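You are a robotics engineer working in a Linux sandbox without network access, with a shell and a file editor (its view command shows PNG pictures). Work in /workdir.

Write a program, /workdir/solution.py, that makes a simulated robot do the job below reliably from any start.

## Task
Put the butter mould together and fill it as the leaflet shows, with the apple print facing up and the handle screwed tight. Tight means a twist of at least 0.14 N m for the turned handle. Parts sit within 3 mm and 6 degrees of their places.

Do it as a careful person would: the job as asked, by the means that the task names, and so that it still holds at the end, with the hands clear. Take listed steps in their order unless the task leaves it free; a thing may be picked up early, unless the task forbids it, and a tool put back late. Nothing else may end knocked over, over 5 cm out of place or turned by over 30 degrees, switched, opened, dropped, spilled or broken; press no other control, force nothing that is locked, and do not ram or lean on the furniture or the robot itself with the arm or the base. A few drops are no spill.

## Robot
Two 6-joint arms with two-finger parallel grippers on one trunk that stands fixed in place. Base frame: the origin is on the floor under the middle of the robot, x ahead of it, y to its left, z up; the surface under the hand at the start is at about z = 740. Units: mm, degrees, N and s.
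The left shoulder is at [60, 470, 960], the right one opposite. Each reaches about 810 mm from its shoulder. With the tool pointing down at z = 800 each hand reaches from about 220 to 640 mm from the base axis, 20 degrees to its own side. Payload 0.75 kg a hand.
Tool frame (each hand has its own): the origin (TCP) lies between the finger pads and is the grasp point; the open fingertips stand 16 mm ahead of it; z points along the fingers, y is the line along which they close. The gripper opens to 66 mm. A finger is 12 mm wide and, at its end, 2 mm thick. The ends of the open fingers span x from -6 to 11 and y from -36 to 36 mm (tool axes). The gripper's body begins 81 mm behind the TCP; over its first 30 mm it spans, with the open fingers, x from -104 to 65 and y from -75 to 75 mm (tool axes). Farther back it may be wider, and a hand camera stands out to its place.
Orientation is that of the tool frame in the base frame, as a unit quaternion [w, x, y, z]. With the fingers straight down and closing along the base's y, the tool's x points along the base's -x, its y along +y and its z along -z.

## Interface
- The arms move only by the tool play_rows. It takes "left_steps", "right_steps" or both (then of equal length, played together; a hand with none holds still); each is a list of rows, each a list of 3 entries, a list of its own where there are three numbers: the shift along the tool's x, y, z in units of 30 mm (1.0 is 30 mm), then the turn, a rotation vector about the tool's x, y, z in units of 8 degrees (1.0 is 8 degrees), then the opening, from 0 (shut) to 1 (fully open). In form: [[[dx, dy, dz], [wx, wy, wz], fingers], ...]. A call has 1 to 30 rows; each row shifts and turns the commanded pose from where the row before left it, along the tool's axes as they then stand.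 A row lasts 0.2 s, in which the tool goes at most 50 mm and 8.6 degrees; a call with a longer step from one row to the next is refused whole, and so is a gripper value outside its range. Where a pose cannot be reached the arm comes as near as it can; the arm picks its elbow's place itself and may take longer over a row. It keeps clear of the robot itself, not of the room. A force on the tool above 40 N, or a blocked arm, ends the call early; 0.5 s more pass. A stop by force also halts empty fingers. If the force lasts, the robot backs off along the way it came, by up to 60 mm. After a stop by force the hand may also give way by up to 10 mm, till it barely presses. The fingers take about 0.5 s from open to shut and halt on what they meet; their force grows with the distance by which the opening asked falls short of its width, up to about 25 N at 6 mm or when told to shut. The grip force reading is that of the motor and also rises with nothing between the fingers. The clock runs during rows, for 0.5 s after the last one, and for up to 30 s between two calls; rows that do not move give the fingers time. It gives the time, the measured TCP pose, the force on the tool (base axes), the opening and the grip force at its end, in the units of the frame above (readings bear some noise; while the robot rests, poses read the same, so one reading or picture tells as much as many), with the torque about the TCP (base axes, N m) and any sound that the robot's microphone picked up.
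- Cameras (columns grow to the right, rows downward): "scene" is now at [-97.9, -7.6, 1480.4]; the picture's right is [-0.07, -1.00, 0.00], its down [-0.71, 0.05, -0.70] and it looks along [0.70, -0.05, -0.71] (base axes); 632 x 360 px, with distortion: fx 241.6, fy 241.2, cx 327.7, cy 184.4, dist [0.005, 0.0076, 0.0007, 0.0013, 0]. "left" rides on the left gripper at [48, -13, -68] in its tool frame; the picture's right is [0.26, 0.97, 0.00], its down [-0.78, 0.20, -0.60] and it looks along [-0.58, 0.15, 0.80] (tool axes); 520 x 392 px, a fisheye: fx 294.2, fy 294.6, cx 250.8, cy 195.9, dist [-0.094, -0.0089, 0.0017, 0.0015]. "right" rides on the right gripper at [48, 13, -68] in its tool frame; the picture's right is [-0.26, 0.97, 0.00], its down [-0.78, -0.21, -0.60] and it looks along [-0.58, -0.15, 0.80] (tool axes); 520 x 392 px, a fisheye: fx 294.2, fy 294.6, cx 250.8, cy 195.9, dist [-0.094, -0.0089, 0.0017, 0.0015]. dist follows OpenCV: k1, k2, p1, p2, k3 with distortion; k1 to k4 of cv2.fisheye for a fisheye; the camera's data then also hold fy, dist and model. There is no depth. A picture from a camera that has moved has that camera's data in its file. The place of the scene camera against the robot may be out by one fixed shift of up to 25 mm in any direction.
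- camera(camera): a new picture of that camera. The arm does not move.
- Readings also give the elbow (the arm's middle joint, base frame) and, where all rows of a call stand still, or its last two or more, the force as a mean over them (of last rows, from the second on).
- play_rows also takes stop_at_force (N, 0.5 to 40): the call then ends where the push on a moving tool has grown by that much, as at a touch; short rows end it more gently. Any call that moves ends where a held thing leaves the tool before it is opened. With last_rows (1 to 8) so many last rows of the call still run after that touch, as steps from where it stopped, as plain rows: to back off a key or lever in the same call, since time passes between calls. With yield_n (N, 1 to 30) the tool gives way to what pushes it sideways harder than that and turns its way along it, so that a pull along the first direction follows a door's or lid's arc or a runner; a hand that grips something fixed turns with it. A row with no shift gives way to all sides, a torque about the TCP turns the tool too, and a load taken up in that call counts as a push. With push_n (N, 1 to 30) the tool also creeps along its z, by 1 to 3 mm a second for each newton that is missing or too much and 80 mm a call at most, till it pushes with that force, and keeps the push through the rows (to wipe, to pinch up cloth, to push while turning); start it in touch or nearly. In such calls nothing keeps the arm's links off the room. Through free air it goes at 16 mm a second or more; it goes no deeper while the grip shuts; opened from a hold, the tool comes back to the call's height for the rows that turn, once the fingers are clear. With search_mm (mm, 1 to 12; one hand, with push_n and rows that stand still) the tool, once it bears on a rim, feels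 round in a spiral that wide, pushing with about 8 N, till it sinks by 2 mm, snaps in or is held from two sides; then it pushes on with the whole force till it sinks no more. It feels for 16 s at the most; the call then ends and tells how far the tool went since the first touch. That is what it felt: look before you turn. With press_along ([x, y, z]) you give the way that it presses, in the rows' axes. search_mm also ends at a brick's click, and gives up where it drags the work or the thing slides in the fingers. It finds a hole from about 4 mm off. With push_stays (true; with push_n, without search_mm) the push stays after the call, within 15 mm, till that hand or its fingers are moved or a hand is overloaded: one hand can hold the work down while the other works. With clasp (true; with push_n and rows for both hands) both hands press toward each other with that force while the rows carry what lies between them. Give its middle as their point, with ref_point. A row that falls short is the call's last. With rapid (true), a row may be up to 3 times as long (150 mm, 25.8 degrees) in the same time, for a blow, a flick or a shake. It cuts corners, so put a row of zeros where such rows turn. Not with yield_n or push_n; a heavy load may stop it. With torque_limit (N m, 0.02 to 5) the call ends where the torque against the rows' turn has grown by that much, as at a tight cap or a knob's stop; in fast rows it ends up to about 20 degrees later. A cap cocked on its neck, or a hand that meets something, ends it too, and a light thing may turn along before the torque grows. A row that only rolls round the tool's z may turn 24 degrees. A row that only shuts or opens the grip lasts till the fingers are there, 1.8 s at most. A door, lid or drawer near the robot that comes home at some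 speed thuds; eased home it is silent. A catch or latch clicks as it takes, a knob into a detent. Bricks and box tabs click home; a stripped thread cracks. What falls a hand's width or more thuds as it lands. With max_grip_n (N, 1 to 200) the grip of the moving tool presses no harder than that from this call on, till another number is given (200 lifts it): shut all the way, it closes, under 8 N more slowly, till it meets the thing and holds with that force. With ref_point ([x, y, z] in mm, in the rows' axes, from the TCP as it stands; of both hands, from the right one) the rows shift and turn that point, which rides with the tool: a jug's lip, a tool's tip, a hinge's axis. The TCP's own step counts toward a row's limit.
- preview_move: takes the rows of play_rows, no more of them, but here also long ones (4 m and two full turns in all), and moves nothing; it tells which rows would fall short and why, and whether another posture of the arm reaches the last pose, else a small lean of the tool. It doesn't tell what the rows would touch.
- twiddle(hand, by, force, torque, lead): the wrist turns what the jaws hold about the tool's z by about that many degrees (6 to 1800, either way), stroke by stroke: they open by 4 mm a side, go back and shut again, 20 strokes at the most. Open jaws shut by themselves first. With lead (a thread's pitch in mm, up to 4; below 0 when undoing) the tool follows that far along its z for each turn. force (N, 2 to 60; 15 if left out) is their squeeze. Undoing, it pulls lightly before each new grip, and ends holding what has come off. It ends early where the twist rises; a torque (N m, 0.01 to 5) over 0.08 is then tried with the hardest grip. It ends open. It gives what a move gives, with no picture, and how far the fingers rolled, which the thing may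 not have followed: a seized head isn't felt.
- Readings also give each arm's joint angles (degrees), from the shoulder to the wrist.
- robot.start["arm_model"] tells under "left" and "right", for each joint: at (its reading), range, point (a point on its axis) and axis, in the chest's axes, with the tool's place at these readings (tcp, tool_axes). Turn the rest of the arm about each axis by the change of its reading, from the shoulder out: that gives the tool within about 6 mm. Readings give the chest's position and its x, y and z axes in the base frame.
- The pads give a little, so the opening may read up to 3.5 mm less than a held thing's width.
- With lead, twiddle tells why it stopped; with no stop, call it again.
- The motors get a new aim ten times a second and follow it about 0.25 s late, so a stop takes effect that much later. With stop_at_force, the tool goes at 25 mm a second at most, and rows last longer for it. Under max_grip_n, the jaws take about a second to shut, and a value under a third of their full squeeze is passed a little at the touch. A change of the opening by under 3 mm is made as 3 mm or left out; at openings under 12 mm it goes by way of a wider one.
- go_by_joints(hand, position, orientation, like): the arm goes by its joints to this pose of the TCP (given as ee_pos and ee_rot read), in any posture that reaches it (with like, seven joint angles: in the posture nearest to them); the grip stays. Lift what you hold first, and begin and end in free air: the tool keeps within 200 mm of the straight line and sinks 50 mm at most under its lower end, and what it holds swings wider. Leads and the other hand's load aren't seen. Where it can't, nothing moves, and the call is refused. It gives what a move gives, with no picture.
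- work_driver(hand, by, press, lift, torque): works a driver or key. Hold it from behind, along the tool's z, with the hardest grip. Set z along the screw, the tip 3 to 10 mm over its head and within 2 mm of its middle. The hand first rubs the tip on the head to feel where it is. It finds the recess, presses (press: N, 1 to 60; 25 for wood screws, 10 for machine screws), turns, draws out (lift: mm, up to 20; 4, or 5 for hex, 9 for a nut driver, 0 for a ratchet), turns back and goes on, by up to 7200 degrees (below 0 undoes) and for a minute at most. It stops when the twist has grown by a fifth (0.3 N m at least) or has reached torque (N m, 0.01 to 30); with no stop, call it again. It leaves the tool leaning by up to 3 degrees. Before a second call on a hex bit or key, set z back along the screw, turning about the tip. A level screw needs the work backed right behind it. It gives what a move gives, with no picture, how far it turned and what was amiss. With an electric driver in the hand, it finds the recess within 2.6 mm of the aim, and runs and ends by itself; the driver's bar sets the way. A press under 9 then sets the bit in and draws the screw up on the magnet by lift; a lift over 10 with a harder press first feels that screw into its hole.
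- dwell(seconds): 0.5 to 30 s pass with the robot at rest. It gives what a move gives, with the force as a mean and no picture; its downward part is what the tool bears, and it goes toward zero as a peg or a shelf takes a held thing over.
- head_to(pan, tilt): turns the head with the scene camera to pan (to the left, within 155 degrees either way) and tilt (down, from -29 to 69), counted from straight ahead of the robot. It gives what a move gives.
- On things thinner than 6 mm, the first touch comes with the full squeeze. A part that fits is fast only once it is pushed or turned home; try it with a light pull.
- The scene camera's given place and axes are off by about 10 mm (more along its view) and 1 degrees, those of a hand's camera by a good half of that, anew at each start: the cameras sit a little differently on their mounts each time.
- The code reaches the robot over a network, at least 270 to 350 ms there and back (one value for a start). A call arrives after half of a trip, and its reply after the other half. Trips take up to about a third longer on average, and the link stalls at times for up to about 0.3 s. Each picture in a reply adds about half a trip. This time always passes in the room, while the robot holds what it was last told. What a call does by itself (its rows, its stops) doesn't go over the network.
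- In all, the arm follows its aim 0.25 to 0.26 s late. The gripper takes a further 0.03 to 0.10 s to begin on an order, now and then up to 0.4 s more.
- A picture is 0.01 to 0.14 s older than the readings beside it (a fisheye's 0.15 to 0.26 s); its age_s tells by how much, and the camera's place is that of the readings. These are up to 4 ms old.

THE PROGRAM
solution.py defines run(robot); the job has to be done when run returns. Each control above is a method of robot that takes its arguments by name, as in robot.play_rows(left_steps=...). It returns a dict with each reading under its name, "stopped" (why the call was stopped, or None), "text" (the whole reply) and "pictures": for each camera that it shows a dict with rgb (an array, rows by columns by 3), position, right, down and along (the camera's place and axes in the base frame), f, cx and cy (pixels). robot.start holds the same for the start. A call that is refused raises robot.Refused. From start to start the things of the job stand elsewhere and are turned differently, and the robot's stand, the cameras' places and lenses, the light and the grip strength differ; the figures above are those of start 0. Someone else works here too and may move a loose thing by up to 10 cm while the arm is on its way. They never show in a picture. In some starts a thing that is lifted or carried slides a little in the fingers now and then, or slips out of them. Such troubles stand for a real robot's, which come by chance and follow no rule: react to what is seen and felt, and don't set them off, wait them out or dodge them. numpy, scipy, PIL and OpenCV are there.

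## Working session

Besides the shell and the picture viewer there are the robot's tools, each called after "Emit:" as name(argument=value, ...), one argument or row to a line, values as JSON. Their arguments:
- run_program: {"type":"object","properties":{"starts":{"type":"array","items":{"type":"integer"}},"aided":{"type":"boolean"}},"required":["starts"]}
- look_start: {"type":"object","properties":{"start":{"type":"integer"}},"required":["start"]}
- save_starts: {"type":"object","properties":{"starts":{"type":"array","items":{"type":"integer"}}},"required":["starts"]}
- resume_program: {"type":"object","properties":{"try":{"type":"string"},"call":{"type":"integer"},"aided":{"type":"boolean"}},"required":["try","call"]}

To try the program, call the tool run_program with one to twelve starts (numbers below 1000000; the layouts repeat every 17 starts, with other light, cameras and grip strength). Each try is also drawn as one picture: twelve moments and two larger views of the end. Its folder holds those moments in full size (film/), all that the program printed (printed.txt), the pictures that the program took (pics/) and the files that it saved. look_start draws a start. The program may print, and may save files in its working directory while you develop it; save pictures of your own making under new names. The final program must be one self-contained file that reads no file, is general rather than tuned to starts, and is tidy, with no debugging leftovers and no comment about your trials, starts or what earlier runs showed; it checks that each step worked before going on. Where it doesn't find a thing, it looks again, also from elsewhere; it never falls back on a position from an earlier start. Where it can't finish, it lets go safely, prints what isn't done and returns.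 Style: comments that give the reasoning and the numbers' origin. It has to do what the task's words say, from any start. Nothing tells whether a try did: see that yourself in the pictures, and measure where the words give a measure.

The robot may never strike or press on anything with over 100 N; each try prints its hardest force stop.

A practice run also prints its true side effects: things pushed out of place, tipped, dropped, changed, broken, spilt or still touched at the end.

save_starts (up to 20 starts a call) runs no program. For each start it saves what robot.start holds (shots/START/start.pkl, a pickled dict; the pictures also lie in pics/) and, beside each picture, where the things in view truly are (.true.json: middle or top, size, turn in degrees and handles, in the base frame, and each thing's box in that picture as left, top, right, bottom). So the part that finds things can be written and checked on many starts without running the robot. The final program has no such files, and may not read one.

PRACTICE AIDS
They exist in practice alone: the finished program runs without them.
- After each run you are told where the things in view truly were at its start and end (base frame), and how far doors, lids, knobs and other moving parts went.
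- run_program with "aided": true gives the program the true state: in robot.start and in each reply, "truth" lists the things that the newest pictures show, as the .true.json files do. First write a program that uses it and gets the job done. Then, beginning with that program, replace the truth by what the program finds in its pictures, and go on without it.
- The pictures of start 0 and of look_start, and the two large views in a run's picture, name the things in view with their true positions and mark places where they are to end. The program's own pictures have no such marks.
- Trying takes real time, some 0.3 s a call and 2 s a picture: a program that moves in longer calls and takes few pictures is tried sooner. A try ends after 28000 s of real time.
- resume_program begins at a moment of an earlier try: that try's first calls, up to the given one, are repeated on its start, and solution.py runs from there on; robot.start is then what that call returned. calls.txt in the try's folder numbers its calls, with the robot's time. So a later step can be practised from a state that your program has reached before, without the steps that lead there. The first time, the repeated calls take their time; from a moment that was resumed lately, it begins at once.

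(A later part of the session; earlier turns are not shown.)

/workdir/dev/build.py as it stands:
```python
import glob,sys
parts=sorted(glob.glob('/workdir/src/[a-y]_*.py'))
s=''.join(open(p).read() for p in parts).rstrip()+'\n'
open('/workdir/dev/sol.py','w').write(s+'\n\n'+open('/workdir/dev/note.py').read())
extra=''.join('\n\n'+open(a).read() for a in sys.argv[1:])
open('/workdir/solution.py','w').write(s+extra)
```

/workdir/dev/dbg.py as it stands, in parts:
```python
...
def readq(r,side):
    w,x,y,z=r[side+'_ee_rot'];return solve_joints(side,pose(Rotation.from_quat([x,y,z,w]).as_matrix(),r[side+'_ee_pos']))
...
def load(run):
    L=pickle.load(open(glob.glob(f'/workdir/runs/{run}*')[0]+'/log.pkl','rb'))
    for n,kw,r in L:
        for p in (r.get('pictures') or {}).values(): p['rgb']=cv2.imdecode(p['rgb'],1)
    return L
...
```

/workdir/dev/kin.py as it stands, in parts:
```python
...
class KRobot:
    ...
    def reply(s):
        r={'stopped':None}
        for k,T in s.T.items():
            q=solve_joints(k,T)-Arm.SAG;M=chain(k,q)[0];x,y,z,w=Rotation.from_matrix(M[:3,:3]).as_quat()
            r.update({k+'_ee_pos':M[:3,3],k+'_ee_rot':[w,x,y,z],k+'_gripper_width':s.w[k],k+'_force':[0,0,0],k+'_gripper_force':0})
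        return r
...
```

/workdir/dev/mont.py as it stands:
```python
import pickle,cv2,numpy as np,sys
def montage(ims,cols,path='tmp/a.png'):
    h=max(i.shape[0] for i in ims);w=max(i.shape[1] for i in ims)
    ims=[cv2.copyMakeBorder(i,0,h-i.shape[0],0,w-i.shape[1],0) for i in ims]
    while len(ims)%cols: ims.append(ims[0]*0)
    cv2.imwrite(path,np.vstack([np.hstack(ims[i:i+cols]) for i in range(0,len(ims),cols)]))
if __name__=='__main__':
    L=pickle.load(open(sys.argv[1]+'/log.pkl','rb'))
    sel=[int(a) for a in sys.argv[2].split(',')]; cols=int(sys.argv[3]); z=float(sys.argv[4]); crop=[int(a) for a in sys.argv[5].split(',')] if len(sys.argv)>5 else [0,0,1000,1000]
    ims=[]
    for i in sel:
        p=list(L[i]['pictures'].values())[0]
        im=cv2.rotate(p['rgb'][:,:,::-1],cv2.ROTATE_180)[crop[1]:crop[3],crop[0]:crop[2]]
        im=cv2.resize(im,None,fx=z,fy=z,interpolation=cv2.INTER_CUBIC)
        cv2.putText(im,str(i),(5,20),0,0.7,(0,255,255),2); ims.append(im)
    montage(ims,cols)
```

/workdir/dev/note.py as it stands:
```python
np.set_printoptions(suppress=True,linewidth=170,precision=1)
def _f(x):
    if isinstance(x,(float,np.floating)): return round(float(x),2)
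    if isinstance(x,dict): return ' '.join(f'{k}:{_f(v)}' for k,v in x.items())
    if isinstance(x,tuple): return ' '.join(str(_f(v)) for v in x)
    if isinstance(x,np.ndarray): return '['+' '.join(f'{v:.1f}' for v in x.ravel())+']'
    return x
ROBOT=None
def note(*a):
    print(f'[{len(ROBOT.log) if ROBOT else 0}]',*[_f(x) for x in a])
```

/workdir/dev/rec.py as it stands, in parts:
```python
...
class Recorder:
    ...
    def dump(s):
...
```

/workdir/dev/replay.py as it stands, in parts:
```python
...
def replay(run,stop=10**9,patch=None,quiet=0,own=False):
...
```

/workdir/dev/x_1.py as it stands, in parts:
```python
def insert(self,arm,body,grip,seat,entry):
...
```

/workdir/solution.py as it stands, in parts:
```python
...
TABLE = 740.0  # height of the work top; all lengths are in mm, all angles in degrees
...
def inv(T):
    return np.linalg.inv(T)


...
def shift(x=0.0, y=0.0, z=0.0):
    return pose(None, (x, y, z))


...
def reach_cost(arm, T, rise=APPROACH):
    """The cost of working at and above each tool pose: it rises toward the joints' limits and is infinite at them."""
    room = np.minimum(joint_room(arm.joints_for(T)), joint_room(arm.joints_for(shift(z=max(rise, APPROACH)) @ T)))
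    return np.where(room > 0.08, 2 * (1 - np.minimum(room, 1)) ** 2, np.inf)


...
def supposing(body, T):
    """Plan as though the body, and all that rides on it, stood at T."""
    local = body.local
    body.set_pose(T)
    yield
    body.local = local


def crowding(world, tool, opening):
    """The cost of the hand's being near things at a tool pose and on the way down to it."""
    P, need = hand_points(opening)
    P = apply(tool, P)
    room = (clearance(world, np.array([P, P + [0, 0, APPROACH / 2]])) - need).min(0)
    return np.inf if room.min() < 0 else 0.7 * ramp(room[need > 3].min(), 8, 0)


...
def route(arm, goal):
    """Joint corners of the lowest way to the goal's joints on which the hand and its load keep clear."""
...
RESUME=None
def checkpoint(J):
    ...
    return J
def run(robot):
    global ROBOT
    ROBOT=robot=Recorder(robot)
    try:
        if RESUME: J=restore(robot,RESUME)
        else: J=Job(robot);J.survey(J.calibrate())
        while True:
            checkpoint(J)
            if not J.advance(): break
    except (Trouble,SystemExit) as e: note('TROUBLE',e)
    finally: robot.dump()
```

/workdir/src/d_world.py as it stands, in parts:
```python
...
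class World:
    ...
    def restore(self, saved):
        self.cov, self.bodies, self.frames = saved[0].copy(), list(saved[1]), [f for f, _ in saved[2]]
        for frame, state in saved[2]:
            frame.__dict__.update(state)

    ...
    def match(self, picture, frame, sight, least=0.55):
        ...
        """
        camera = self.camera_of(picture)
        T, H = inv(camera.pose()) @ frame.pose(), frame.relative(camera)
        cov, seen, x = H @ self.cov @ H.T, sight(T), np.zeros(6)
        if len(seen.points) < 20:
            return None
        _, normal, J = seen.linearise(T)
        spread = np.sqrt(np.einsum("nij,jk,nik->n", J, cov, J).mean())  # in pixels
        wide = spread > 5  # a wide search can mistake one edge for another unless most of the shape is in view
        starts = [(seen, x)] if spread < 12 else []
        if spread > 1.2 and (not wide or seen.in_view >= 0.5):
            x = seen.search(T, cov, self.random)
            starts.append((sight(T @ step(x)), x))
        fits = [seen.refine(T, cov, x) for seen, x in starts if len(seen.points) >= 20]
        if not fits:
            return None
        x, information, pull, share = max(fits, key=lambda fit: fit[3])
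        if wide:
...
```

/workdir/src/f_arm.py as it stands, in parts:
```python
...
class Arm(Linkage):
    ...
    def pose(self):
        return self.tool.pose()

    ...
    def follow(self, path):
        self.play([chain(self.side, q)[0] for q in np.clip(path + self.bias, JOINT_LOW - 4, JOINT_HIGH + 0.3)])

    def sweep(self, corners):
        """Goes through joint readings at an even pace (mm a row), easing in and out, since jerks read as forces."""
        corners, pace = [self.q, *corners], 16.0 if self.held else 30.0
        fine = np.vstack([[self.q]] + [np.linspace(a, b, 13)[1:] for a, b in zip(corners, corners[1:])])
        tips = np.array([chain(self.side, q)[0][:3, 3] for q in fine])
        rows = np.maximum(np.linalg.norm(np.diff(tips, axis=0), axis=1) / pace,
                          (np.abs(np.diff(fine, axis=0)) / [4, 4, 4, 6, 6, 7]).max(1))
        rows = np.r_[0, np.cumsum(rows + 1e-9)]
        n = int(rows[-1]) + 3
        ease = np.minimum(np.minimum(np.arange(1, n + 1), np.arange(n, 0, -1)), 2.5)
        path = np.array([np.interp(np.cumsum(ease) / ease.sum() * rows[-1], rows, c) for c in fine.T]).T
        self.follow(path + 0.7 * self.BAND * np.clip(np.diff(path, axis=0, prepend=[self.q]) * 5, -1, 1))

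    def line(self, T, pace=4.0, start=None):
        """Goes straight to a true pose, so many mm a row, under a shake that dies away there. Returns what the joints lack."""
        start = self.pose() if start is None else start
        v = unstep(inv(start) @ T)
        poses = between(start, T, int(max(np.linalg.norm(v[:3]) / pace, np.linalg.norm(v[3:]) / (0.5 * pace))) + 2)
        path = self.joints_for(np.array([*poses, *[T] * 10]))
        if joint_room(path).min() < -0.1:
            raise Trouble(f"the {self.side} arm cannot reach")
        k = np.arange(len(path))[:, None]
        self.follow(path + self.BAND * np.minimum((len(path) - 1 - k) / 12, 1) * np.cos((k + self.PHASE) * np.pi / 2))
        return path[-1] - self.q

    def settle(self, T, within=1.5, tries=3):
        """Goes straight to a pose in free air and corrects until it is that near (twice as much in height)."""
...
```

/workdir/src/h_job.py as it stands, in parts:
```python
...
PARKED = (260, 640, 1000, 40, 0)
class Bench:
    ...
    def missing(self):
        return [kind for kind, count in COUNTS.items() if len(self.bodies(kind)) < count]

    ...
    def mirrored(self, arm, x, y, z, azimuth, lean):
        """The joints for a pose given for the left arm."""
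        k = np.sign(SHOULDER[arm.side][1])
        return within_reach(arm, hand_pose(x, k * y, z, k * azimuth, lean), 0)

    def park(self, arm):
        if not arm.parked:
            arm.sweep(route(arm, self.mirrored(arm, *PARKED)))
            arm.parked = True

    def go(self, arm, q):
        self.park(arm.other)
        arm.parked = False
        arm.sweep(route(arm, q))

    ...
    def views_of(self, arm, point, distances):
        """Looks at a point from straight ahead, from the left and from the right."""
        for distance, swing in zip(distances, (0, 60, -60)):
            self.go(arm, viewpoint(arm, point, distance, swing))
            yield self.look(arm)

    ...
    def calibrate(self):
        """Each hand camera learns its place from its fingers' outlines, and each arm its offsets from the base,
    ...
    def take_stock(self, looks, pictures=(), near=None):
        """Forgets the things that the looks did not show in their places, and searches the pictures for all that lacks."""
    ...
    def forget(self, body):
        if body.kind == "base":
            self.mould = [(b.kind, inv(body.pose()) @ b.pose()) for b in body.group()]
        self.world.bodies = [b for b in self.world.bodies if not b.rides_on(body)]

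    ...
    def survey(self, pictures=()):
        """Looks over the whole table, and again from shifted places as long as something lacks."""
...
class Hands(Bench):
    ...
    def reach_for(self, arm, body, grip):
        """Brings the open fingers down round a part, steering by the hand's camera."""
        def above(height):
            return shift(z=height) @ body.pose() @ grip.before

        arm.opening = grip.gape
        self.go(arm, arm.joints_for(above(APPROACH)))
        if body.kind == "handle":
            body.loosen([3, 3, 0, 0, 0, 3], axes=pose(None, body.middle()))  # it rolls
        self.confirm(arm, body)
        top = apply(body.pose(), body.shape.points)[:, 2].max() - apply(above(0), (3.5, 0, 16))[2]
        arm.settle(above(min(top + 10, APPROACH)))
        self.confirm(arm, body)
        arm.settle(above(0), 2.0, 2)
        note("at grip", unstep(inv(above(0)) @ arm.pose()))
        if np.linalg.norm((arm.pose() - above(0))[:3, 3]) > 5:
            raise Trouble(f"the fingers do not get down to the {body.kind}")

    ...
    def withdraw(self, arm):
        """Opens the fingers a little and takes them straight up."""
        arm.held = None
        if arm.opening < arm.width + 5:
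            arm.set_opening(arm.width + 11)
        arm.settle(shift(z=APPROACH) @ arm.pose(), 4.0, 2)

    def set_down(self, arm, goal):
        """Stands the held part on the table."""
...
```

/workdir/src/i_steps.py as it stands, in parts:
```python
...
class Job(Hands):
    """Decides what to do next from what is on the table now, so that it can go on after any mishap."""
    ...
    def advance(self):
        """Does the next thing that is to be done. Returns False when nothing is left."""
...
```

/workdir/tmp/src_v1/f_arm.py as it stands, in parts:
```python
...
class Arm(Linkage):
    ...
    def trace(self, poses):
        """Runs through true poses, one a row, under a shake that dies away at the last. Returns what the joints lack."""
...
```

```bash
cd /workdir && cat dev/replay.py dev/show.py dev/dbg.py; tail -8 runs/020_start14/calls.txt | cut -c1-400; ls runs/020_start11 | head -40
```

```text
"replay a logged run through the current solution.py: replay(run, hook)"
import sys;sys.path.insert(0,'/workdir/dev')
import dbg
from dbg import *
class Done(BaseException): pass
class Fake:
    class Refused(Exception): pass
    def __init__(s,L,stop): s.L=L;s.start=L[0][2];s.i=1;s.last=s.start;s.stop=stop
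    def __getattr__(s,name):
        def g(**kw):
            if s.i>=len(s.L) or s.i>=s.stop: raise Done()
            if name=='camera':
                while s.L[s.i][0]!='camera': s.i+=1;print('skipped',s.i)
            elif s.L[s.i][0]=='camera': print('extra',s.i);return s.last
            r=s.L[s.i][2];s.i+=1
            if 'left_ee_pos' in r: s.last=r
            return r
        return g
def replay(run,stop=10**9,patch=None,quiet=0,own=False):
    src=open(glob.glob(f'/workdir/runs/{run}*')[0]+'/solution.py' if own else '/workdir/solution.py').read()
    G={};exec(compile(src,'solution.py','exec'),G);F=Fake(load(run),stop)
    G['Recorder'].dump=lambda s:None
    n0=G['note'];G['note']=lambda *a:n0(*a) if F.i>=quiet else None
    W0=G['World'].__init__
    def init(s): W0(s);G['WORLD']=s
    G['World'].__init__=init
    P0=G['Picture'].__init__;G['PICS']={}
    def pinit(s,*a,**k): P0(s,*a,**k);s.index=F.i;G['PICS']={**dict(list(G['PICS'].items())[-3:]),F.i:s}
    G['Picture'].__init__=pinit
    G['F']=F
    if patch: patch(G)
    try: G['run'](F)
    except Done: pass
    except G['Trouble'] as e: print('Trouble',e)
    return G
def trace(G,lo,hi,z=1.5):
    "print details of matches and draw overlays for pictures lo..hi"
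    S=G['Sighting'];r0=S.refine;ims=G['IMS']=[]
    def refine(s,T,cov,x):
        r=r0(s,T,cov,x)
        if lo<=s.picture.index<=hi:
            kind=[k for k,v in G['SHAPES'].items() if v is s.shape]
            print('   ',s.picture.index,kind,'n',len(s.points),'view %.2f'%s.in_view,'x0',x,'x',r[0],'share %.2f col %.2f'%(r[3],s.colour_share(T@step(r[0]))))
        return r
    S.refine=refine
    o0=G['World'].observe
    def observe(s,p,*a,**k):
        r=o0(s,p,*a,**k)
        if lo<=p.index<=hi:
            im=overlay(s,p,z);cv2.putText(im,str(p.index),(5,20),0,.6,(0,255,255),2);ims.append(im)
        return r
    G['World'].observe=observe
if __name__=='__main__':
    lo,hi=int(sys.argv[2]),int(sys.argv[3]);z=float(sys.argv[4]) if len(sys.argv)>4 else 1.5
    G=replay(sys.argv[1],hi+1,lambda G:trace(G,lo,hi,z),lo,own='own' in sys.argv)
    if G['IMS']: montage(G['IMS'],min(len(G['IMS']),2 if z>1.2 else 3))
from dbg import *
run=sys.argv[1];L=load(run);idx=[int(a) for a in sys.argv[2:]]
S={i+1:p for i,k,p in shots(L)}
montage([raw(S[i],1,i) for i in idx],min(len(idx),3))
import sys; sys.path.insert(0,'/workdir/dev')
from sol import *
import pickle,json,glob,time
from mont import montage
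np.set_printoptions(suppress=True,linewidth=170,precision=2)
KIND={'mould base':'base','apple print board':'print','grooved side':'side','end board':'end','mould clamp':'clamp','butter block':'butter','pressing board':'press','turned handle':'handle','butter slate':'slate','short rack':'short rack','long rack':'long rack'}
def truepose(t):
    T=turn(z=t['yaw'])
    if t['name']=='turned handle' and t['tilt']>45: T=T@turn(y=-90)
    return pose(T[:3,:3],np.array(t['centre'][:2]+[np.mean(t['foot_top_z'])])-T[:3,2]*t['size'][2]/2)
def readq(r,side):
    w,x,y,z=r[side+'_ee_rot'];return solve_joints(side,pose(Rotation.from_quat([x,y,z,w]).as_matrix(),r[side+'_ee_pos']))
def overlay(W,pic,z=2,crop=None,mask=True,extra=()):
    im=pic.rgb[:,:,::-1].copy()*1.15
    if mask: im[pic.blocked]=im[pic.blocked]*.8+[40,0,20]
    im=cv2.resize(np.clip(im,0,255).astype(np.uint8),None,fx=z,fy=z,interpolation=cv2.INTER_CUBIC)
    C=inv(W.camera_of(pic).pose())
    pts=[apply(C@b.pose(),W.sighting(pic,b.shape,C@b.pose(),[b]).points) for b in W.bodies]+list(extra)
    for P in pts:
        for u in pic.project(P): cv2.circle(im,tuple(np.round((u+.5)*z*16-8).astype(int)),int(12),(0,255,0),-1,cv2.LINE_AA,4)
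    if pic.fisheye: im=cv2.rotate(im,cv2.ROTATE_180)
    if crop: im=im[int(crop[1]*z):int(crop[3]*z),int(crop[0]*z):int(crop[2]*z)]
    return im
def load(run):
    L=pickle.load(open(glob.glob(f'/workdir/runs/{run}*')[0]+'/log.pkl','rb'))
    for n,kw,r in L:
        for p in (r.get('pictures') or {}).values(): p['rgb']=cv2.imdecode(p['rgb'],1)
    return L
def shots(L): return [(i,k,p) for i,(n,kw,r) in enumerate(L) if n=='camera' for k,p in r['pictures'].items()]
def raw(p,z=1,text=''):
    im=p['rgb'][:,:,::-1].copy()
    if p['model']=='fisheye': im=cv2.rotate(im,cv2.ROTATE_180)
    im=cv2.resize(im,None,fx=z,fy=z,interpolation=cv2.INTER_CUBIC if z>1 else cv2.INTER_AREA);cv2.putText(im,str(text),(5,20),0,.6,(0,255,255),2);return im
def truths(s):
    from lay import layout
    return [t for t in layout(s) if t['name'] in KIND]
def replay_pics(L,W,A):
    "yield pictures of a log, keeping the arms' readings"
    for i,(n,kw,r) in enumerate(L):
        if 'left_ee_pos' in r:
            for s,a in A.items(): a.moved_to(readq(r,s));a.width=r[s+'_gripper_width']
        if n=='camera':
            for k,p in r['pictures'].items(): yield i,k,p
65 162.9 s camera
66 167.5 s play_rows
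67 169.2 s play_rows
68 173.8 s play_rows
69 178.2 s play_rows
70 181.8 s play_rows
71 182.1 s camera
72 184.0 s play_rows
calls.txt
ck108.pkl
ck140.pkl
ck60.pkl
ck80.pkl
film
film.png
log.pkl
pics
printed.txt
solution.py
```

View /workdir/runs/020_start11/film.png

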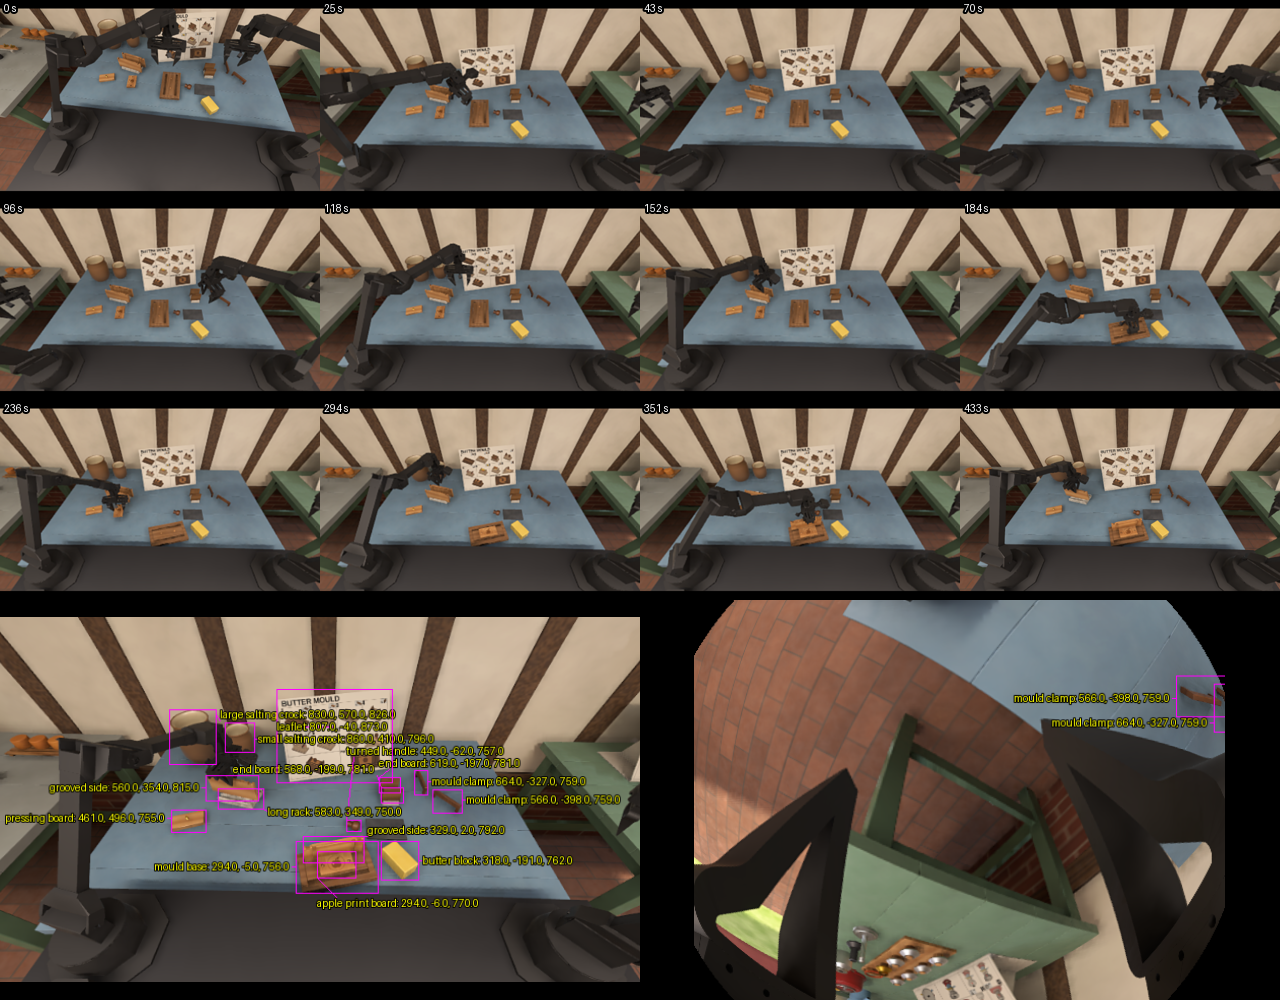

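```bash
cd /workdir && time python dev/replay.py 020_start11 146 152 1.5 2>&1 | tail -30; python dev/show.py 020_start11 121 146 152; python - <<'E'
import sys;sys.path.insert(0,'dev')
from dbg import *
L=load('020_start14')
for i in range(64,73):
    n,kw,r=L[i]
    if n=='play_rows':
        print(i,r['left_ee_pos'],r['left_force'],r['left_wrist_torque'],readq(r,'left'),len(kw['left_steps']))
print(np.array([a[0]+a[1] for a in L[72][1]['left_steps']])[:8]*[30,30,30,8,8,8])
print(L[72][2]['text'][:600])
E
```

```text
    146 ['side'] n 177 view 0.67 x0 [0. 0. 0. 0. 0. 0.] x [ 0.3  0.1 -0.   0.1 -0.  -0.1] share 0.87 col 1.00
    146 ['long rack'] n 256 view 0.51 x0 [0. 0. 0. 0. 0. 0.] x [ 0.3  0.1  0.1  0.1 -0.   0. ] share 0.79 col 0.95
    146 ['handle'] n 82 view 1.00 x0 [0. 0. 0. 0. 0. 0.] x [ 0.   0.2  0.1 -0.   0.  -0. ] share 0.88 col 0.90
[146] confirm side:0.87
[148] at grip [0.4 1.1 -0.1 -0.3 0.1 0.1]
[149] gripped 11.2 33.3
    152 ['side'] n 93 view 0.47 x0 [0. 0. 0. 0. 0. 0.] x [ 1.3 -0.7 -0.4 -0.8 -0.9  0.1] share 0.75 col 0.94
[152] TROUBLE the side is not seen in the hand
64 [520.6, 44.7, 795.6] [6.1, -6.2, 1.7] [0.26, 0.18, 0.08] [-46.17  54.7   55.61  14.05  51.12 -42.  ] 13
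66 [519.7, 45.4, 771.4] [2.7, -2.8, 1.8] [0.25, 0.17, 0.04] [-46.14  56.72  56.54  14.52  48.14 -42.63] 18
67 [519.6, 45.3, 771.2] [5.4, -5.2, 2.8] [0.43, 0.33, 0.22] [-46.16  56.74  56.54  14.53  48.12 -42.65] 3
68 [514.8, 50.6, 777.1] [13.2, -13.4, -10.0] [0.13, 0.27, 0.09] [-46.11  55.92  56.47  13.78  51.14 -41.57] 19
69 [516.9, 47.4, 793.8] [4.2, -4.1, -10.3] [-0.1, 0.07, 0.04] [-46.18  54.26  56.67  13.76  51.23 -41.69] 18
70 [519.3, 45.1, 801.5] [6.2, -6.3, -9.1] [0.14, 0.22, 0.07] [-46.11  53.95  55.83  13.44  51.74 -41.16] 14
72 [512.6, 47.9, 797.3] [-11.0, 11.4, -2.6] [-0.06, -0.11, -0.03] [-46.32  53.81  56.56  13.01  52.78 -40.55] 17
[[ -8.41  -2.91 -13.97   0.58  -0.5   -0.01]
 [ -4.33  -0.76 -11.11   0.1    0.07  -0.01]
 [ 14.3   -7.49  -0.35  -0.22   0.17   0.88]
 [ 10.93  -9.56  -4.39   0.35   0.2    0.87]
 [ 11.12  -9.32  -4.43   0.35   0.2    0.88]
 [ 11.3   -9.08  -4.47   0.35   0.2    0.89]
 [ 11.48  -8.84  -4.5    0.36   0.2    0.9 ]
 [ 11.65  -8.59  -4.53   0.36   0.2    0.91]]
clock: 184.0
left_ee_pos: [512.6, 47.9, 797.3]
left_ee_rot: [0.174, 0.104, 0.979, -0.028]
left_force: [-11.0, 11.4, -2.6]
left_wrist_torque: [-0.06, -0.11, -0.03]
left_gripper_width: 57.7
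left_gripper_force: 27.8
left_joint angles: [46.3, 53.8, 0.0, 56.6, -13.0, 52.8, 40.6]
left_elbow: [251.0, 269.0, 1088.9]
right_ee_pos: [264.2, -638.3, 998.1]
right_ee_rot: [0.023, 0.328, 0.944, 0.006]
right_force: [-0.2, -0.5, -0.3]
right_wrist_torque: [-0.04, 0.01, -0.01]
right_gripper_width: 66.1
right_gripper_force: 0.1
right_joint angles: [-40.7, -17.9, 0.0, 120.7, 1.7, 75.1, -2.9]
right_elbow: [33.0, -4
real	0m14.880s
user	0m18.707s
sys	0m0.426s
```

View /workdir/tmp/a.png

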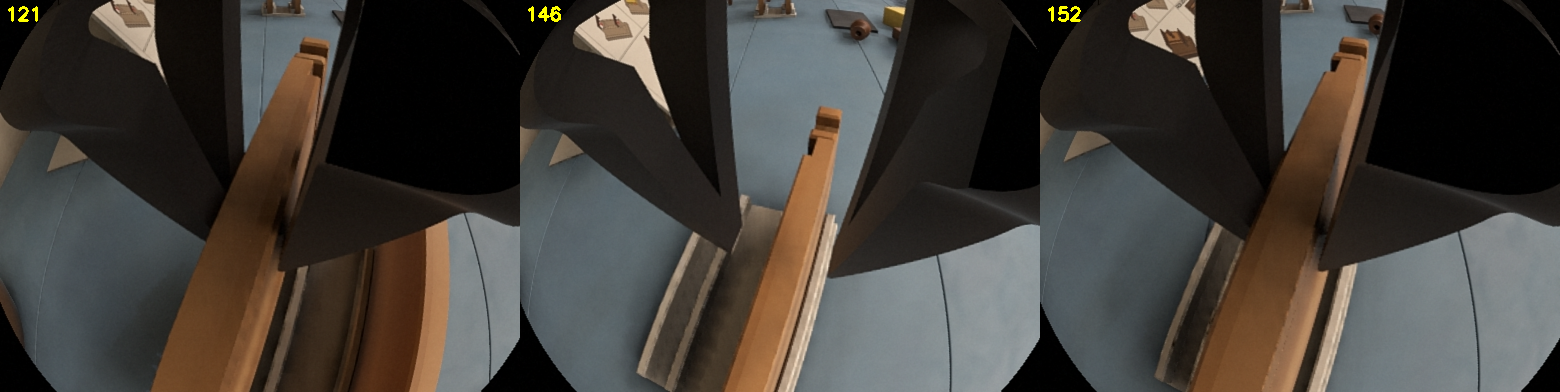

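```bash
cd /workdir && python - <<'E'
import sys;sys.path.insert(0,'dev')
from dbg import *
L=load('020_start11')
for i in range(124,141):
    n,kw,r=L[i]
    if n=='play_rows':
        print(i,r['clock'],r['left_ee_pos'],r['left_force'],len(kw['left_steps']),[k for k in r if k not in L[0][2] and k not in('stopped','text','pictures')])
print(L[135][2]['text'][-500:]);print({k:v for k,v in L[135][1].items() if 'steps' not in k})
E
cat dev/kin.py | head -60
```

```text
124 339.7 [332.7, 2.0, 859.4] [-1.1, 0.7, -0.7] 17 ["left joints allow a turn about the tool's z of"]
125 343.4 [329.0, 2.5, 853.5] [-4.1, 7.6, -1.4] 14 ["left joints allow a turn about the tool's z of"]
126 346.6 [327.2, 0.4, 851.8] [-1.6, 3.4, -0.2] 12 ["left joints allow a turn about the tool's z of"]
128 350.6 [325.9, 3.6, 842.4] [2.9, -3.9, -0.4] 13 ["left joints allow a turn about the tool's z of"]
129 353.9 [325.9, 5.1, 841.3] [-3.6, 4.8, -3.1] 12 ["left joints allow a turn about the tool's z of"]
130 357.3 [325.6, 2.2, 844.6] [0.2, -1.7, -3.1] 13 ["left joints allow a turn about the tool's z of"]
132 362.1 [328.0, 2.5, 839.2] [-3.8, 6.6, -0.6] 17 ["left joints allow a turn about the tool's z of"]
133 367.0 [328.2, 1.9, 829.0] [-2.9, 4.6, -1.4] 20 ["left joints allow a turn about the tool's z of"]
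134 371.6 [329.3, 1.5, 822.8] [-2.6, 5.2, 4.1] 19 ["left joints allow a turn about the tool's z of"]
135 389.1 [329.2, 0.5, 816.5] [-0.1, 0.6, 13.2] 5 ['left_mean force', 'right_mean force', "left joints allow a turn about the tool's z of", 'the left tool went since the first touch']
137 391.1 [330.9, 3.6, 809.0] [-5.1, 6.0, 2.4] 3 ['left_mean force', 'right_mean force', "left joints allow a turn about the tool's z of"]
138 396.6 [330.8, 9.2, 839.3] [-1.3, 1.1, -4.1] 23 ["left joints allow a turn about the tool's z of"]
139 400.4 [331.4, 3.1, 853.8] [3.1, -4.4, -3.2] 15 ["left joints allow a turn about the tool's z of"]
-0.1]
right_mean force: [0.01, -0.04, 0.03]
right_wrist_torque: [0.01, 0.0, -0.01]
right_gripper_width: 66.0
right_gripper_force: 0.1
right_joint angles: [-40.9, -17.0, 0.0, 120.0, -1.4, 81.5, -1.0]
right_elbow: [36.8, -449.9, 1264.0]
left joints allow a turn about the tool's z of: [150.0, -190.0]
the left tool went since the first touch: [-0.4, -0.8, -5.9]
chest position: [-0.3, 0.2, 960.1]
chest axes: [[1.0, 0.0, 0.0002], [0.0, 1.0, -0.0001], [-0.0002, 0.0001, 1.0]]
head pan, tilt: [0.0, 48.0]
{'push_n': 8, 'search_mm': 4, 'press_along': [0.03736346725004422, 0.050678276854686566, 0.9980158734058736]}
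"offline kinematic rehearsal of the plans on the true layouts (no pictures, ideal arms)"
from dbg import *
import sol
class KRobot:
    def __init__(s):
        s.T={k:hand_pose(330,y,1030) for k,y in(('left',150),('right',-235))};s.w={'left':66,'right':66};s.rows=0;s.start=s.reply()
    def reply(s):
        r={'stopped':None}
        for k,T in s.T.items():
            q=solve_joints(k,T)-Arm.SAG;M=chain(k,q)[0];x,y,z,w=Rotation.from_matrix(M[:3,:3]).as_quat()
            r.update({k+'_ee_pos':M[:3,3],k+'_ee_rot':[w,x,y,z],k+'_gripper_width':s.w[k],k+'_force':[0,0,0],k+'_gripper_force':0})
        return r
    def play_rows(s,**kw):
        for k in s.T:
            for d,w,o in kw.get(k+'_steps',[]):
                s.T[k]=s.T[k]@step(np.r_[np.array(d)*30,np.array(w)*8]);s.w[k]=max(o*66,s.hold);s.rows+=1
        return s.reply()
    hold=0
class KJob(Job):
    def confirm(s,*a): pass
    def check_hold(s,arm): return {}
    def reach_for(s,arm,body,grip):
        s.robot.hold=0;Job.reach_for(s,arm,body,grip);s.robot.hold=grip.width
    def fit(s,arm,seat):
        body=arm.held;f=FITS[body.kind];s.lower_into(arm,seat,f.entry,f.drop);body.attach(s.base);body.set_pose(seat());s.withdraw(arm)
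def mk(s):
    J=KJob(KRobot());W=J.world;T=truths(s)
    for t in T:
        if 'rack' not in t['name']: Body(W,KIND[t['name']],None,truepose(t),np.zeros(6))
    for kind,(name,slots) in RACK_SLOTS.items():
        a,b=J.bodies(kind);U=a.pose()@inv(slots[0])
        if np.linalg.norm((U@slots[1]-b.pose())[:3,3])>10: U=a.pose()@turn(z=180)@inv(slots[0])
        r=Body(W,name,None,U,np.zeros(6));a.attach(r);b.attach(r)
    W.free=(GRID[...,0]>212)&(GRID[...,0]<790)&(abs(GRID[...,1])<600)
    W.relief=np.minimum(1.7*CELL*cv2.distanceTransform(((GRID[...,0]>680)&(abs(GRID[...,1]+50)<215)).astype(np.uint8),cv2.DIST_L2,3),200)
    return J
if __name__=='__main__':
    verbose='v' in sys.argv
    def note(*a):
        if a[0]=='site' and a[1] or a[0]=='nearer' and a[3]<1.3*a[2] or a[0]=='plan' and 2<a[2]<99 or verbose and a[0] in('site','nearer','plan'): print('  ',*[sol._f(x) for x in a])
    sol.note=note
    for s in [int(a) for a in sys.argv[1:] if a!='v'] or range(17):
        J=mk(s);t0=time.time();print('layout',s)
        try:
            for n in range(25):
                if not J.advance(): break
            print('   done' if n<24 else '   LOOP',n,'acts',J.robot.rows,'rows',round(time.time()-t0),'s')
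        except Trouble as e: print('   TROUBLE',e)
```

```bash
cd /workdir && python - <<'E'
import re
def sub(path,a,b,n=1):
    s=open(path).read();assert s.count(a)>=1,(path,a);open(path,'w').write(s.replace(a,b,n))
sub('src/d_world.py','''        wide = spread > 5  # a wide search can mistake one edge for another unless most of the shape is in view
''','''        # A search over 5 pixels and 3 mm wide can mistake one edge for another unless most of the shape is in view.
        wide = spread > 5 and np.trace(cov[:3, :3]) + np.trace(cov[3:, 3:]) * np.radians(seen.shape.radius / 2) ** 2 > 3 ** 2
''')
sub('src/f_arm.py','''    def sweep(self, corners):
        """Goes through joint readings at an even pace (mm a row), easing in and out, since jerks read as forces."""
        corners, pace = [self.q, *corners], 16.0 if self.held else 30.0
''','''    def sweep(self, corners, pace):
        """Goes through joint readings at an even pace (mm a row), easing in and out, since jerks read as forces."""
        corners = [self.q, *corners]
''')
sub('src/f_arm.py','''        self.follow(path + 0.7''','''        path[1:-1] = (path[:-2] + 2 * path[1:-1] + path[2:]) / 4
        self.follow(path + 0.7''')
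sub('src/f_arm.py','''    def line(self, T''','''    def travel(self, goal):
        """Goes to joint readings by a clear way."""
        pace = 30.0 if self.held is None else 10.0 if self.held.kind == "base" else 16.0
        try:
            self.sweep(route(self, goal), pace)
        except Trouble as trouble:
            # Far out, friction and load alone can read as 40 N. Then no push remains, and going slowly cures it.
            if "force" not in str(trouble) or np.linalg.norm(self.reply[self.side + "_force"]) > 25:
                raise
            self.sweep(route(self, goal), pace / 2)

    def line(self, T''')
sub('src/h_job.py','arm.sweep(route(arm, self.mirrored(arm, *PARKED)))','arm.travel(self.mirrored(arm, *PARKED))')
sub('src/h_job.py','arm.sweep(route(arm, q))','arm.travel(q)')
sub('src/i_steps.py','''        if body.kind == "handle":
            raise SystemExit
''','''        if body.kind == "handle":
            checkpoint(self)
            raise SystemExit
''')
s=open('src/i_steps.py').read().rstrip()+'''

    def recover(self):
        """After a mishap: frees the hand, then looks where things are now."""
        arm = min(self.arms, key=lambda arm: arm.parked)
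        body, place = arm.held, np.r_[arm.pose()[:2, 3], TABLE + 20]
        if body and arm.width > arm.grip.width - 5:
            arm.settle(shift(z=np.clip(TABLE + 110 - body.pose()[2, 3], 0, 80)) @ arm.pose(), 4.0)
            spots, cost = self.spots(body, lambda poses: reach_cost(arm, poses @ inv(body.local)))
            for goal in spots[np.argsort(cost)[:np.isfinite(cost).sum()]]:
                with supposing(body, goal):
                    room = crowding(self.world, goal @ inv(arm.held.local), arm.width + 5)
                if room < 0.3:
                    return self.set_down(arm, goal)
        if body:
            self.forget(body)
        self.withdraw(arm)
        self.take_stock(list(self.views_of(arm, place, (300, 260, 260))), near=place)
        if self.missing():
            self.survey()
'''
s=s.replace('''                with supposing(body, goal):
                    room = crowding(self.world, goal @ inv(arm.held.local), arm.width + 5)
''','''                tool = goal @ inv(body.local)
                with supposing(body, goal):
                    room = crowding(self.world, tool, arm.width + 5)
''')
open('src/i_steps.py','w').write(s)
sub('dev/note.py','''    print(f'[{len(ROBOT.log) if ROBOT else 0}]',*[_f(x) for x in a])''','''    line=' '.join(str(v) for v in [f'[{len(ROBOT.log)-1+globals().get("OFFSET",0) if ROBOT else 0}]',*[_f(x) for x in a]])
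    real=ROBOT is not None and type(ROBOT._r).__name__!="Fake"
    if real: open('notes.txt','a').write(line+'\\n')
    if not real or str(a[0]).isupper(): print(line[:150])''')
s=open('dev/x_4.py').read()
s=s[:s.index('def run(robot)')]+'''def run(robot):
    global ROBOT
    ROBOT=robot=Recorder(robot)
    try:
        if RESUME: J=restore(robot,RESUME)
        else: J=Job(robot);J.survey(J.calibrate())
        shaken=False
        for n in range(4):
            try:
                if shaken: J.recover()
                while True:
                    checkpoint(J)
                    if not J.advance(): return
            except Trouble as e: note('TROUBLE',e);shaken=True
    except (Trouble,SystemExit) as e: note('END',e)
    finally: robot.dump()
'''
open('dev/x_4.py','w').write(s)
sub('dev/replay.py','if F.i>=quiet','if F.i>quiet')
E
cat > dev/b.sh <<'E'
cd /workdir && python dev/build.py dev/rec.py dev/note.py dev/x_4.py && python -m py_compile solution.py
E
sh dev/b.sh; python dev/kin.py 11 14
```

```text
layout 11
   site 55 [300.0 20.0 90.0] 2.5 []
   nearer handle inf 2.41 carry right [-17.0 48.4 192.3 -98.9 44.0 -98.9] 0
   done 12 acts 2915 rows 4 s
layout 14
   site 215 [340.0 0.0 150.0] 1.56 []
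   nearer handle inf 1.12 carry right [-17.0 1.7 11.3 58.9 75.3 58.9] 0
   done 12 acts 2750 rows 3 s
```

Emit:
run_program(
  starts=[11,14],
)

```text
start 11: the program ran to its end; ended at 798 s after 269 calls; force stops 0; side effects: none; picture: runs/021_start11/film.png
truly, at the start (base frame, mm): mould base middle [449.0, 53.0, 756.0], turned -178.0 degrees; apple print board middle [451.0, 317.0, 746.0], turned 7.0 degrees; grooved side middle [564.0, 354.0, 786.0], turned -105.0 degrees; end board middle [568.0, -199.0, 781.0], turned 3.0 degrees; mould clamp middle [664.0, -327.0, 759.0], turned 95.0 degrees; grooved side middle [618.0, 340.0, 786.0], turned 75.0 degrees; end board middle [619.0, -197.0, 781.0], turned 3.0 degrees; mould clamp middle [566.0, -398.0, 759.0], turned -49.0 degrees; butter block middle [318.0, -191.0, 762.0], turned -145.0 degrees; pressing board middle [461.0, 496.0, 755.0], turned 108.0 degrees; turned handle middle [449.0, -62.0, 757.0], turned 72.0 degrees; butter slate middle [445.0, -170.0, 743.0], turned -90.0 degrees; short rack middle [593.0, -198.0, 750.0], turned -87.0 degrees
truly, at the end (base frame, mm): mould base middle [292.0, -5.0, 756.0], turned 104.0 degrees; apple print board middle [292.0, -5.0, 770.0], turned -76.0 degrees; grooved side middle [327.0, 4.0, 792.0], turned 104.0 degrees; end board middle [568.0, -199.0, 781.0], turned 3.0 degrees; mould clamp middle [664.0, -327.0, 759.0], turned 95.0 degrees; grooved side middle [258.0, -14.0, 792.0], turned -76.0 degrees; end board middle [619.0, -197.0, 781.0], turned 3.0 degrees; mould clamp middle [566.0, -398.0, 759.0], turned -49.0 degrees; butter block middle [318.0, -191.0, 762.0], turned -145.0 degrees; pressing board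 middle [461.0, 496.0, 755.0], turned 108.0 degrees; turned handle middle [449.0, -62.0, 757.0], turned 72.0 degrees; short rack middle [593.0, -198.0, 750.0], turned -87.0 degrees; butter slate middle [445.0, -170.0, 743.0], turned -90.0 degrees; leaflet middle [807.0, -4.0, 873.0], turned -77.0 degrees
[180] TROUBLE the side is not seated
[249] TROUBLE the end is not where it was
[259] TROUBLE the end is not where it was
[269] TROUBLE the end is not where it was

start 14: the program ran to its end; ended at 431 s after 154 calls; force stops 3, the hardest at 40 N; side effects: butter print is still touched; picture: runs/021_start14/film.png
truly, at the start (base frame, mm): mould base middle [517.0, 34.0, 756.0], turned 164.0 degrees; apple print board middle [457.0, 332.0, 746.0], turned -63.0 degrees; grooved side middle [585.0, 245.0, 786.0], turned -70.0 degrees; end board middle [632.0, -192.0, 781.0], turned -32.0 degrees; mould clamp middle [582.0, -338.0, 759.0], turned 70.0 degrees; grooved side middle [637.0, 264.0, 786.0], turned 110.0 degrees; end board middle [676.0, -220.0, 781.0], turned -32.0 degrees; mould clamp middle [303.0, -179.0, 759.0], turned -168.0 degrees; butter block middle [470.0, -190.0, 769.0], turned -164.0 degrees; pressing board middle [289.0, 317.0, 755.0], turned -140.0 degrees; turned handle middle [419.0, -416.0, 757.0], turned -166.0 degrees; butter slate middle [466.0, -151.0, 743.0], turned -107.0 degrees; short rack middle [654.0, -206.0, 750.0], turned -122.0 degrees
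truly, at the end (base frame, mm): mould base middle [321.0, 8.0, 756.0], turned 151.0 degrees; apple print board middle [318.0, 13.0, 782.0], turned -28.0 degrees; grooved side middle [585.0, 245.0, 786.0], turned -70.0 degrees; end board middle [632.0, -192.0, 781.0], turned -32.0 degrees; mould clamp middle [582.0, -338.0, 759.0], turned 70.0 degrees; grooved side middle [637.0, 264.0, 786.0], turned 110.0 degrees; end board middle [676.0, -220.0, 781.0], turned -32.0 degrees; mould clamp middle [303.0, -179.0, 759.0], turned -168.0 degrees; butter block middle [470.0, -190.0, 769.0], turned -164.0 degrees; pressing board middle [289.0, 317.0, 755.0], turned -140.0 degrees; turned handle middle [419.0, -416.0, 757.0], turned -166.0 degrees; butter slate middle [466.0, -151.0, 743.0], turned -107.0 degrees; long rack middle [611.0, 255.0, 750.0], turned -70.0 degrees; short rack middle [654.0, -206.0, 750.0], turned -122.0 degrees
[69] TROUBLE stopped in row 9 (left hand): the force on the tool passed its limit at 40 N (the readings are from after the stop); the commanded pose i
[70] TROUBLE stopped in row 9 (left hand): the force on the tool passed its limit at 40 N (the readings are from after the stop); the commanded pose i
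[89] TROUBLE stopped in row 18 (left hand): the force on the tool passed its limit at 40 N (the readings are from after the stop); the commanded pose 
[154] TROUBLE the print is not seen in the hand
```

```bash
cd /workdir; tail -n +38 runs/021_start11/notes.txt | grep -v ' hold 1.0' | cut -c1-150 | head -70; echo; tail -n +11 runs/021_start14/notes.txt | cut -c1-130
```

```text
[122] site 0 [301.8 2.5 -75.0] 0.18 []
[122] plan print 0.0 left [3.5 0.0 18.5 0.0 180.0 0.0] 0
[125] confirm print:0.91
[128] confirm print:0.91
[129] at grip [-0.5 -1.2 -1.8 0.3 -0.3 0.2]
[130] gripped 55.7 33.8
[135] wait [2.4 4.0 39.0 1.0 -0.5 -0.3] base:0.82
[139] hover [-2.0 -0.4 16.0 -0.1 0.6 0.0]
[141] hover [0.4 0.5 13.7 0.1 -0.2 -0.0]
[142] down 3 [0.6 0.6 7.3 0.1 0.2 -0.1] [-6.1 12.3 3.9]
[143] down -4 [0.8 0.6 6.8 0.1 -0.2 -0.1] [-1.9 3.8 15.4]
[144] feel stopped in row 5 (left hand): it sank and bears again, or is held from two sides; the commanded pose is now the measured one
[145] end [0.3 -0.0 0.2 0.0 -0.1 0.1]
[149] confirm print:0.94
[149] seated print [0.2 -0.0 0.4 -0.1 -0.4 -0.0]
[149] plan side 0.23 left [3.5 0.0 64.0 0.0 180.0 0.0] 0
[152] confirm side:0.89
[155] confirm side:0.88
[157] at grip [1.2 1.0 0.8 0.1 0.1 0.1]
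[158] gripped 11.2 33.1
[164] wait [-2.4 4.6 49.8 0.8 0.1 -0.6] base:0.73 print:1.0
[168] hover [-0.7 -1.4 30.1 -0.1 0.2 -0.3]
[171] hover [0.8 -0.1 28.2 -0.1 0.0 0.1]
[172] down 16 [-0.2 0.4 15.7 0.1 0.1 -0.1] [1.9 -7.2 -1.3]
[173] down 5 [-0.1 0.6 5.8 0.2 0.0 -0.1] [1.5 -3.8 2.6]
[174] down -4 [-0.5 1.2 3.5 0.1 -0.0 -0.1] [-1.9 7.1 10.0]
[175] feel None
[176] end [-0.3 0.0 0.4 0.2 0.1 0.2]
[180] confirm side:0.73
[180] seated side [0.1 -0.6 1.0 -6.6 0.7 0.2]
[180] TROUBLE the side is not seated
[188] plan side 0.0 right [-3.5 0.0 64.0 -180.0 0.0 0.0] 0
[191] confirm side:0.77
[195] confirm side:0.86
[196] at grip [-1.4 -0.1 -1.8 -0.1 -0.2 -0.0]
[197] gripped 11.2 33.0
[202] wait [0.5 0.3 45.9 0.2 0.0 -0.1] base:0.66 print:1.0
[206] hover [-0.1 -0.1 30.5 -0.4 -0.0 -0.3]
[210] hover [-0.6 -0.1 26.4 -0.1 -0.2 -0.3]
[211] down 16 [-0.5 -0.3 17.9 0.2 0.2 0.2] [-3.8 -10.9 -0.3]
[212] down 5 [-0.9 1.5 7.8 0.5 0.4 -0.1] [-0.5 -2.8 -1.2]
[213] down -4 [-0.8 0.3 -0.2 0.1 0.2 0.2] [-1.4 -3.7 -0.9]
[214] end [-0.3 0.1 -0.1 0.0 0.3 0.0]
[217] confirm side:0.84
[217] seated side [0.5 0.1 0.8 0.2 -0.3 -0.2]
[217] plan side 0.0 left [-3.5 0.0 64.0 -180.0 0.0 0.0] 0
[220] confirm side:0.96
[223] confirm side:0.85
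[225] at grip [1.4 1.7 3.1 -0.3 -0.1 -0.1]
[226] gripped 11.2 33.2
[231] wait [-6.0 -5.2 65.6 -1.7 1.5 -0.2] side:0.97 print:0.94
[235] hover [-1.1 -0.1 31.1 -0.2 0.3 -0.1]
[239] hover [-0.3 -0.3 25.3 -0.3 -0.0 -0.0]
[240] down 16 [1.2 0.3 18.6 0.0 -0.3 -0.1] [-1.3 1.5 -0.3]
[241] down 5 [-0.4 0.5 9.1 -0.2 0.3 0.3] [-5.5 10.8 0.4]
[242] down -4 [-1.8 -0.2 1.2 0.1 0.3 -0.1] [-0.4 -0.2 1.0]
[243] end [-2.0 -0.3 0.7 0.0 -0.4 -0.0]
[246] confirm side:0.9
[246] seated side [-1.1 -0.3 0.1 0.1 -0.4 -0.5]
[246] plan end 2.64 right [0.0 7.0 66.6 110.4 -110.4 29.6] -15
[249] confirm end:0.0
[249] TROUBLE the end is not where it was
[257] plan end 2.62 right [0.0 7.0 66.6 110.4 -110.4 29.6] -15
[259] confirm end:0.0
[259] TROUBLE the end is not where it was
[267] plan end 2.61 right [0.0 7.0 66.6 110.4 -110.4 29.6] -15
[269] confirm end:0.0
[269] TROUBLE the end is not where it was

[60] site 131 [320.0 0.0 150.0] 1.53 []
[62] confirm base:0.78
[65] confirm base:0.8
[66] at grip [-0.5 -0.3 -1.9 -0.0 -0.2 -0.1]
[67] gripped 57.7 28.0
[69] TROUBLE stopped in row 9 (left hand): the force on the tool passed its limit at 40 N (the readings are from after the stop); 
[70] TROUBLE stopped in row 9 (left hand): the force on the tool passed its limit at 40 N (the readings are from after the stop); 
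[74] hold 1.0 [-1.2 -0.3 -1.3 -0.2 1.6 -0.1]
[77] set down [-3.5 -0.6 0.3 -0.3 0.6 -0.1]
[80] confirm base:0.81
[80] site 131 [320.0 0.0 150.0] 1.53 []
[82] confirm base:0.81
[85] confirm base:0.79
[86] at grip [-0.0 -0.0 -0.8 -0.2 0.1 0.2]
[87] gripped 57.7 27.9
[89] TROUBLE stopped in row 18 (left hand): the force on the tool passed its limit at 40 N (the readings are from after the stop);
[93] hold 1.0 [-2.0 -0.3 -4.0 -0.1 2.3 -0.0]
[96] set down [-2.2 0.3 0.5 0.1 0.4 -0.3]
[99] confirm base:0.79
[99] site 131 [320.0 0.0 150.0] 1.53 []
[101] confirm base:0.78
[104] confirm base:0.78
[105] at grip [-0.2 0.5 0.4 -0.1 0.1 0.2]
[106] gripped 57.7 28.1
[109] hold 1.0 [-0.9 -0.4 0.8 -0.2 1.5 0.1]
[111] hold 1.0 [-0.9 -0.4 0.8 -0.3 1.5 0.0]
[114] set down [-2.2 1.7 0.2 0.3 0.6 0.2]
[117] confirm base:0.79
[117] site 131 [320.0 0.0 150.0] 1.53 []
[119] confirm base:0.82
[123] confirm base:0.77
[124] at grip [-0.4 -0.3 -1.3 0.1 -0.3 0.3]
[125] gripped 57.7 28.3
[128] hold 1.0 [-0.4 -0.4 -0.9 -0.3 1.1 0.2]
[130] hold 1.0 [-0.5 -0.4 -0.9 -0.4 1.1 0.2]
[133] set down [-2.0 0.8 0.3 0.2 0.6 -0.1]
[136] confirm base:0.8
[136] site 0 [320.7 -1.3 150.0] 0.03 []
[136] plan print 0.0 left [3.5 0.0 18.5 0.0 180.0 0.0] 0
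[138] confirm print:0.95
[141] confirm print:0.93
[143] at grip [-0.8 0.1 0.7 0.0 -0.1 -0.1]
[144] gripped 55.7 27.7
[147] hold 1.0 [-0.7 -0.1 0.6 -0.0 -0.0 -0.0]
[150] hold 4.0 [-6.5 -0.9 1.1 0.8 0.4 -0.0]
[150] wait [-9.6 -0.0 40.0 -0.3 0.3 0.2] base:0.81
[154] TROUBLE the print is not seen in the hand
```

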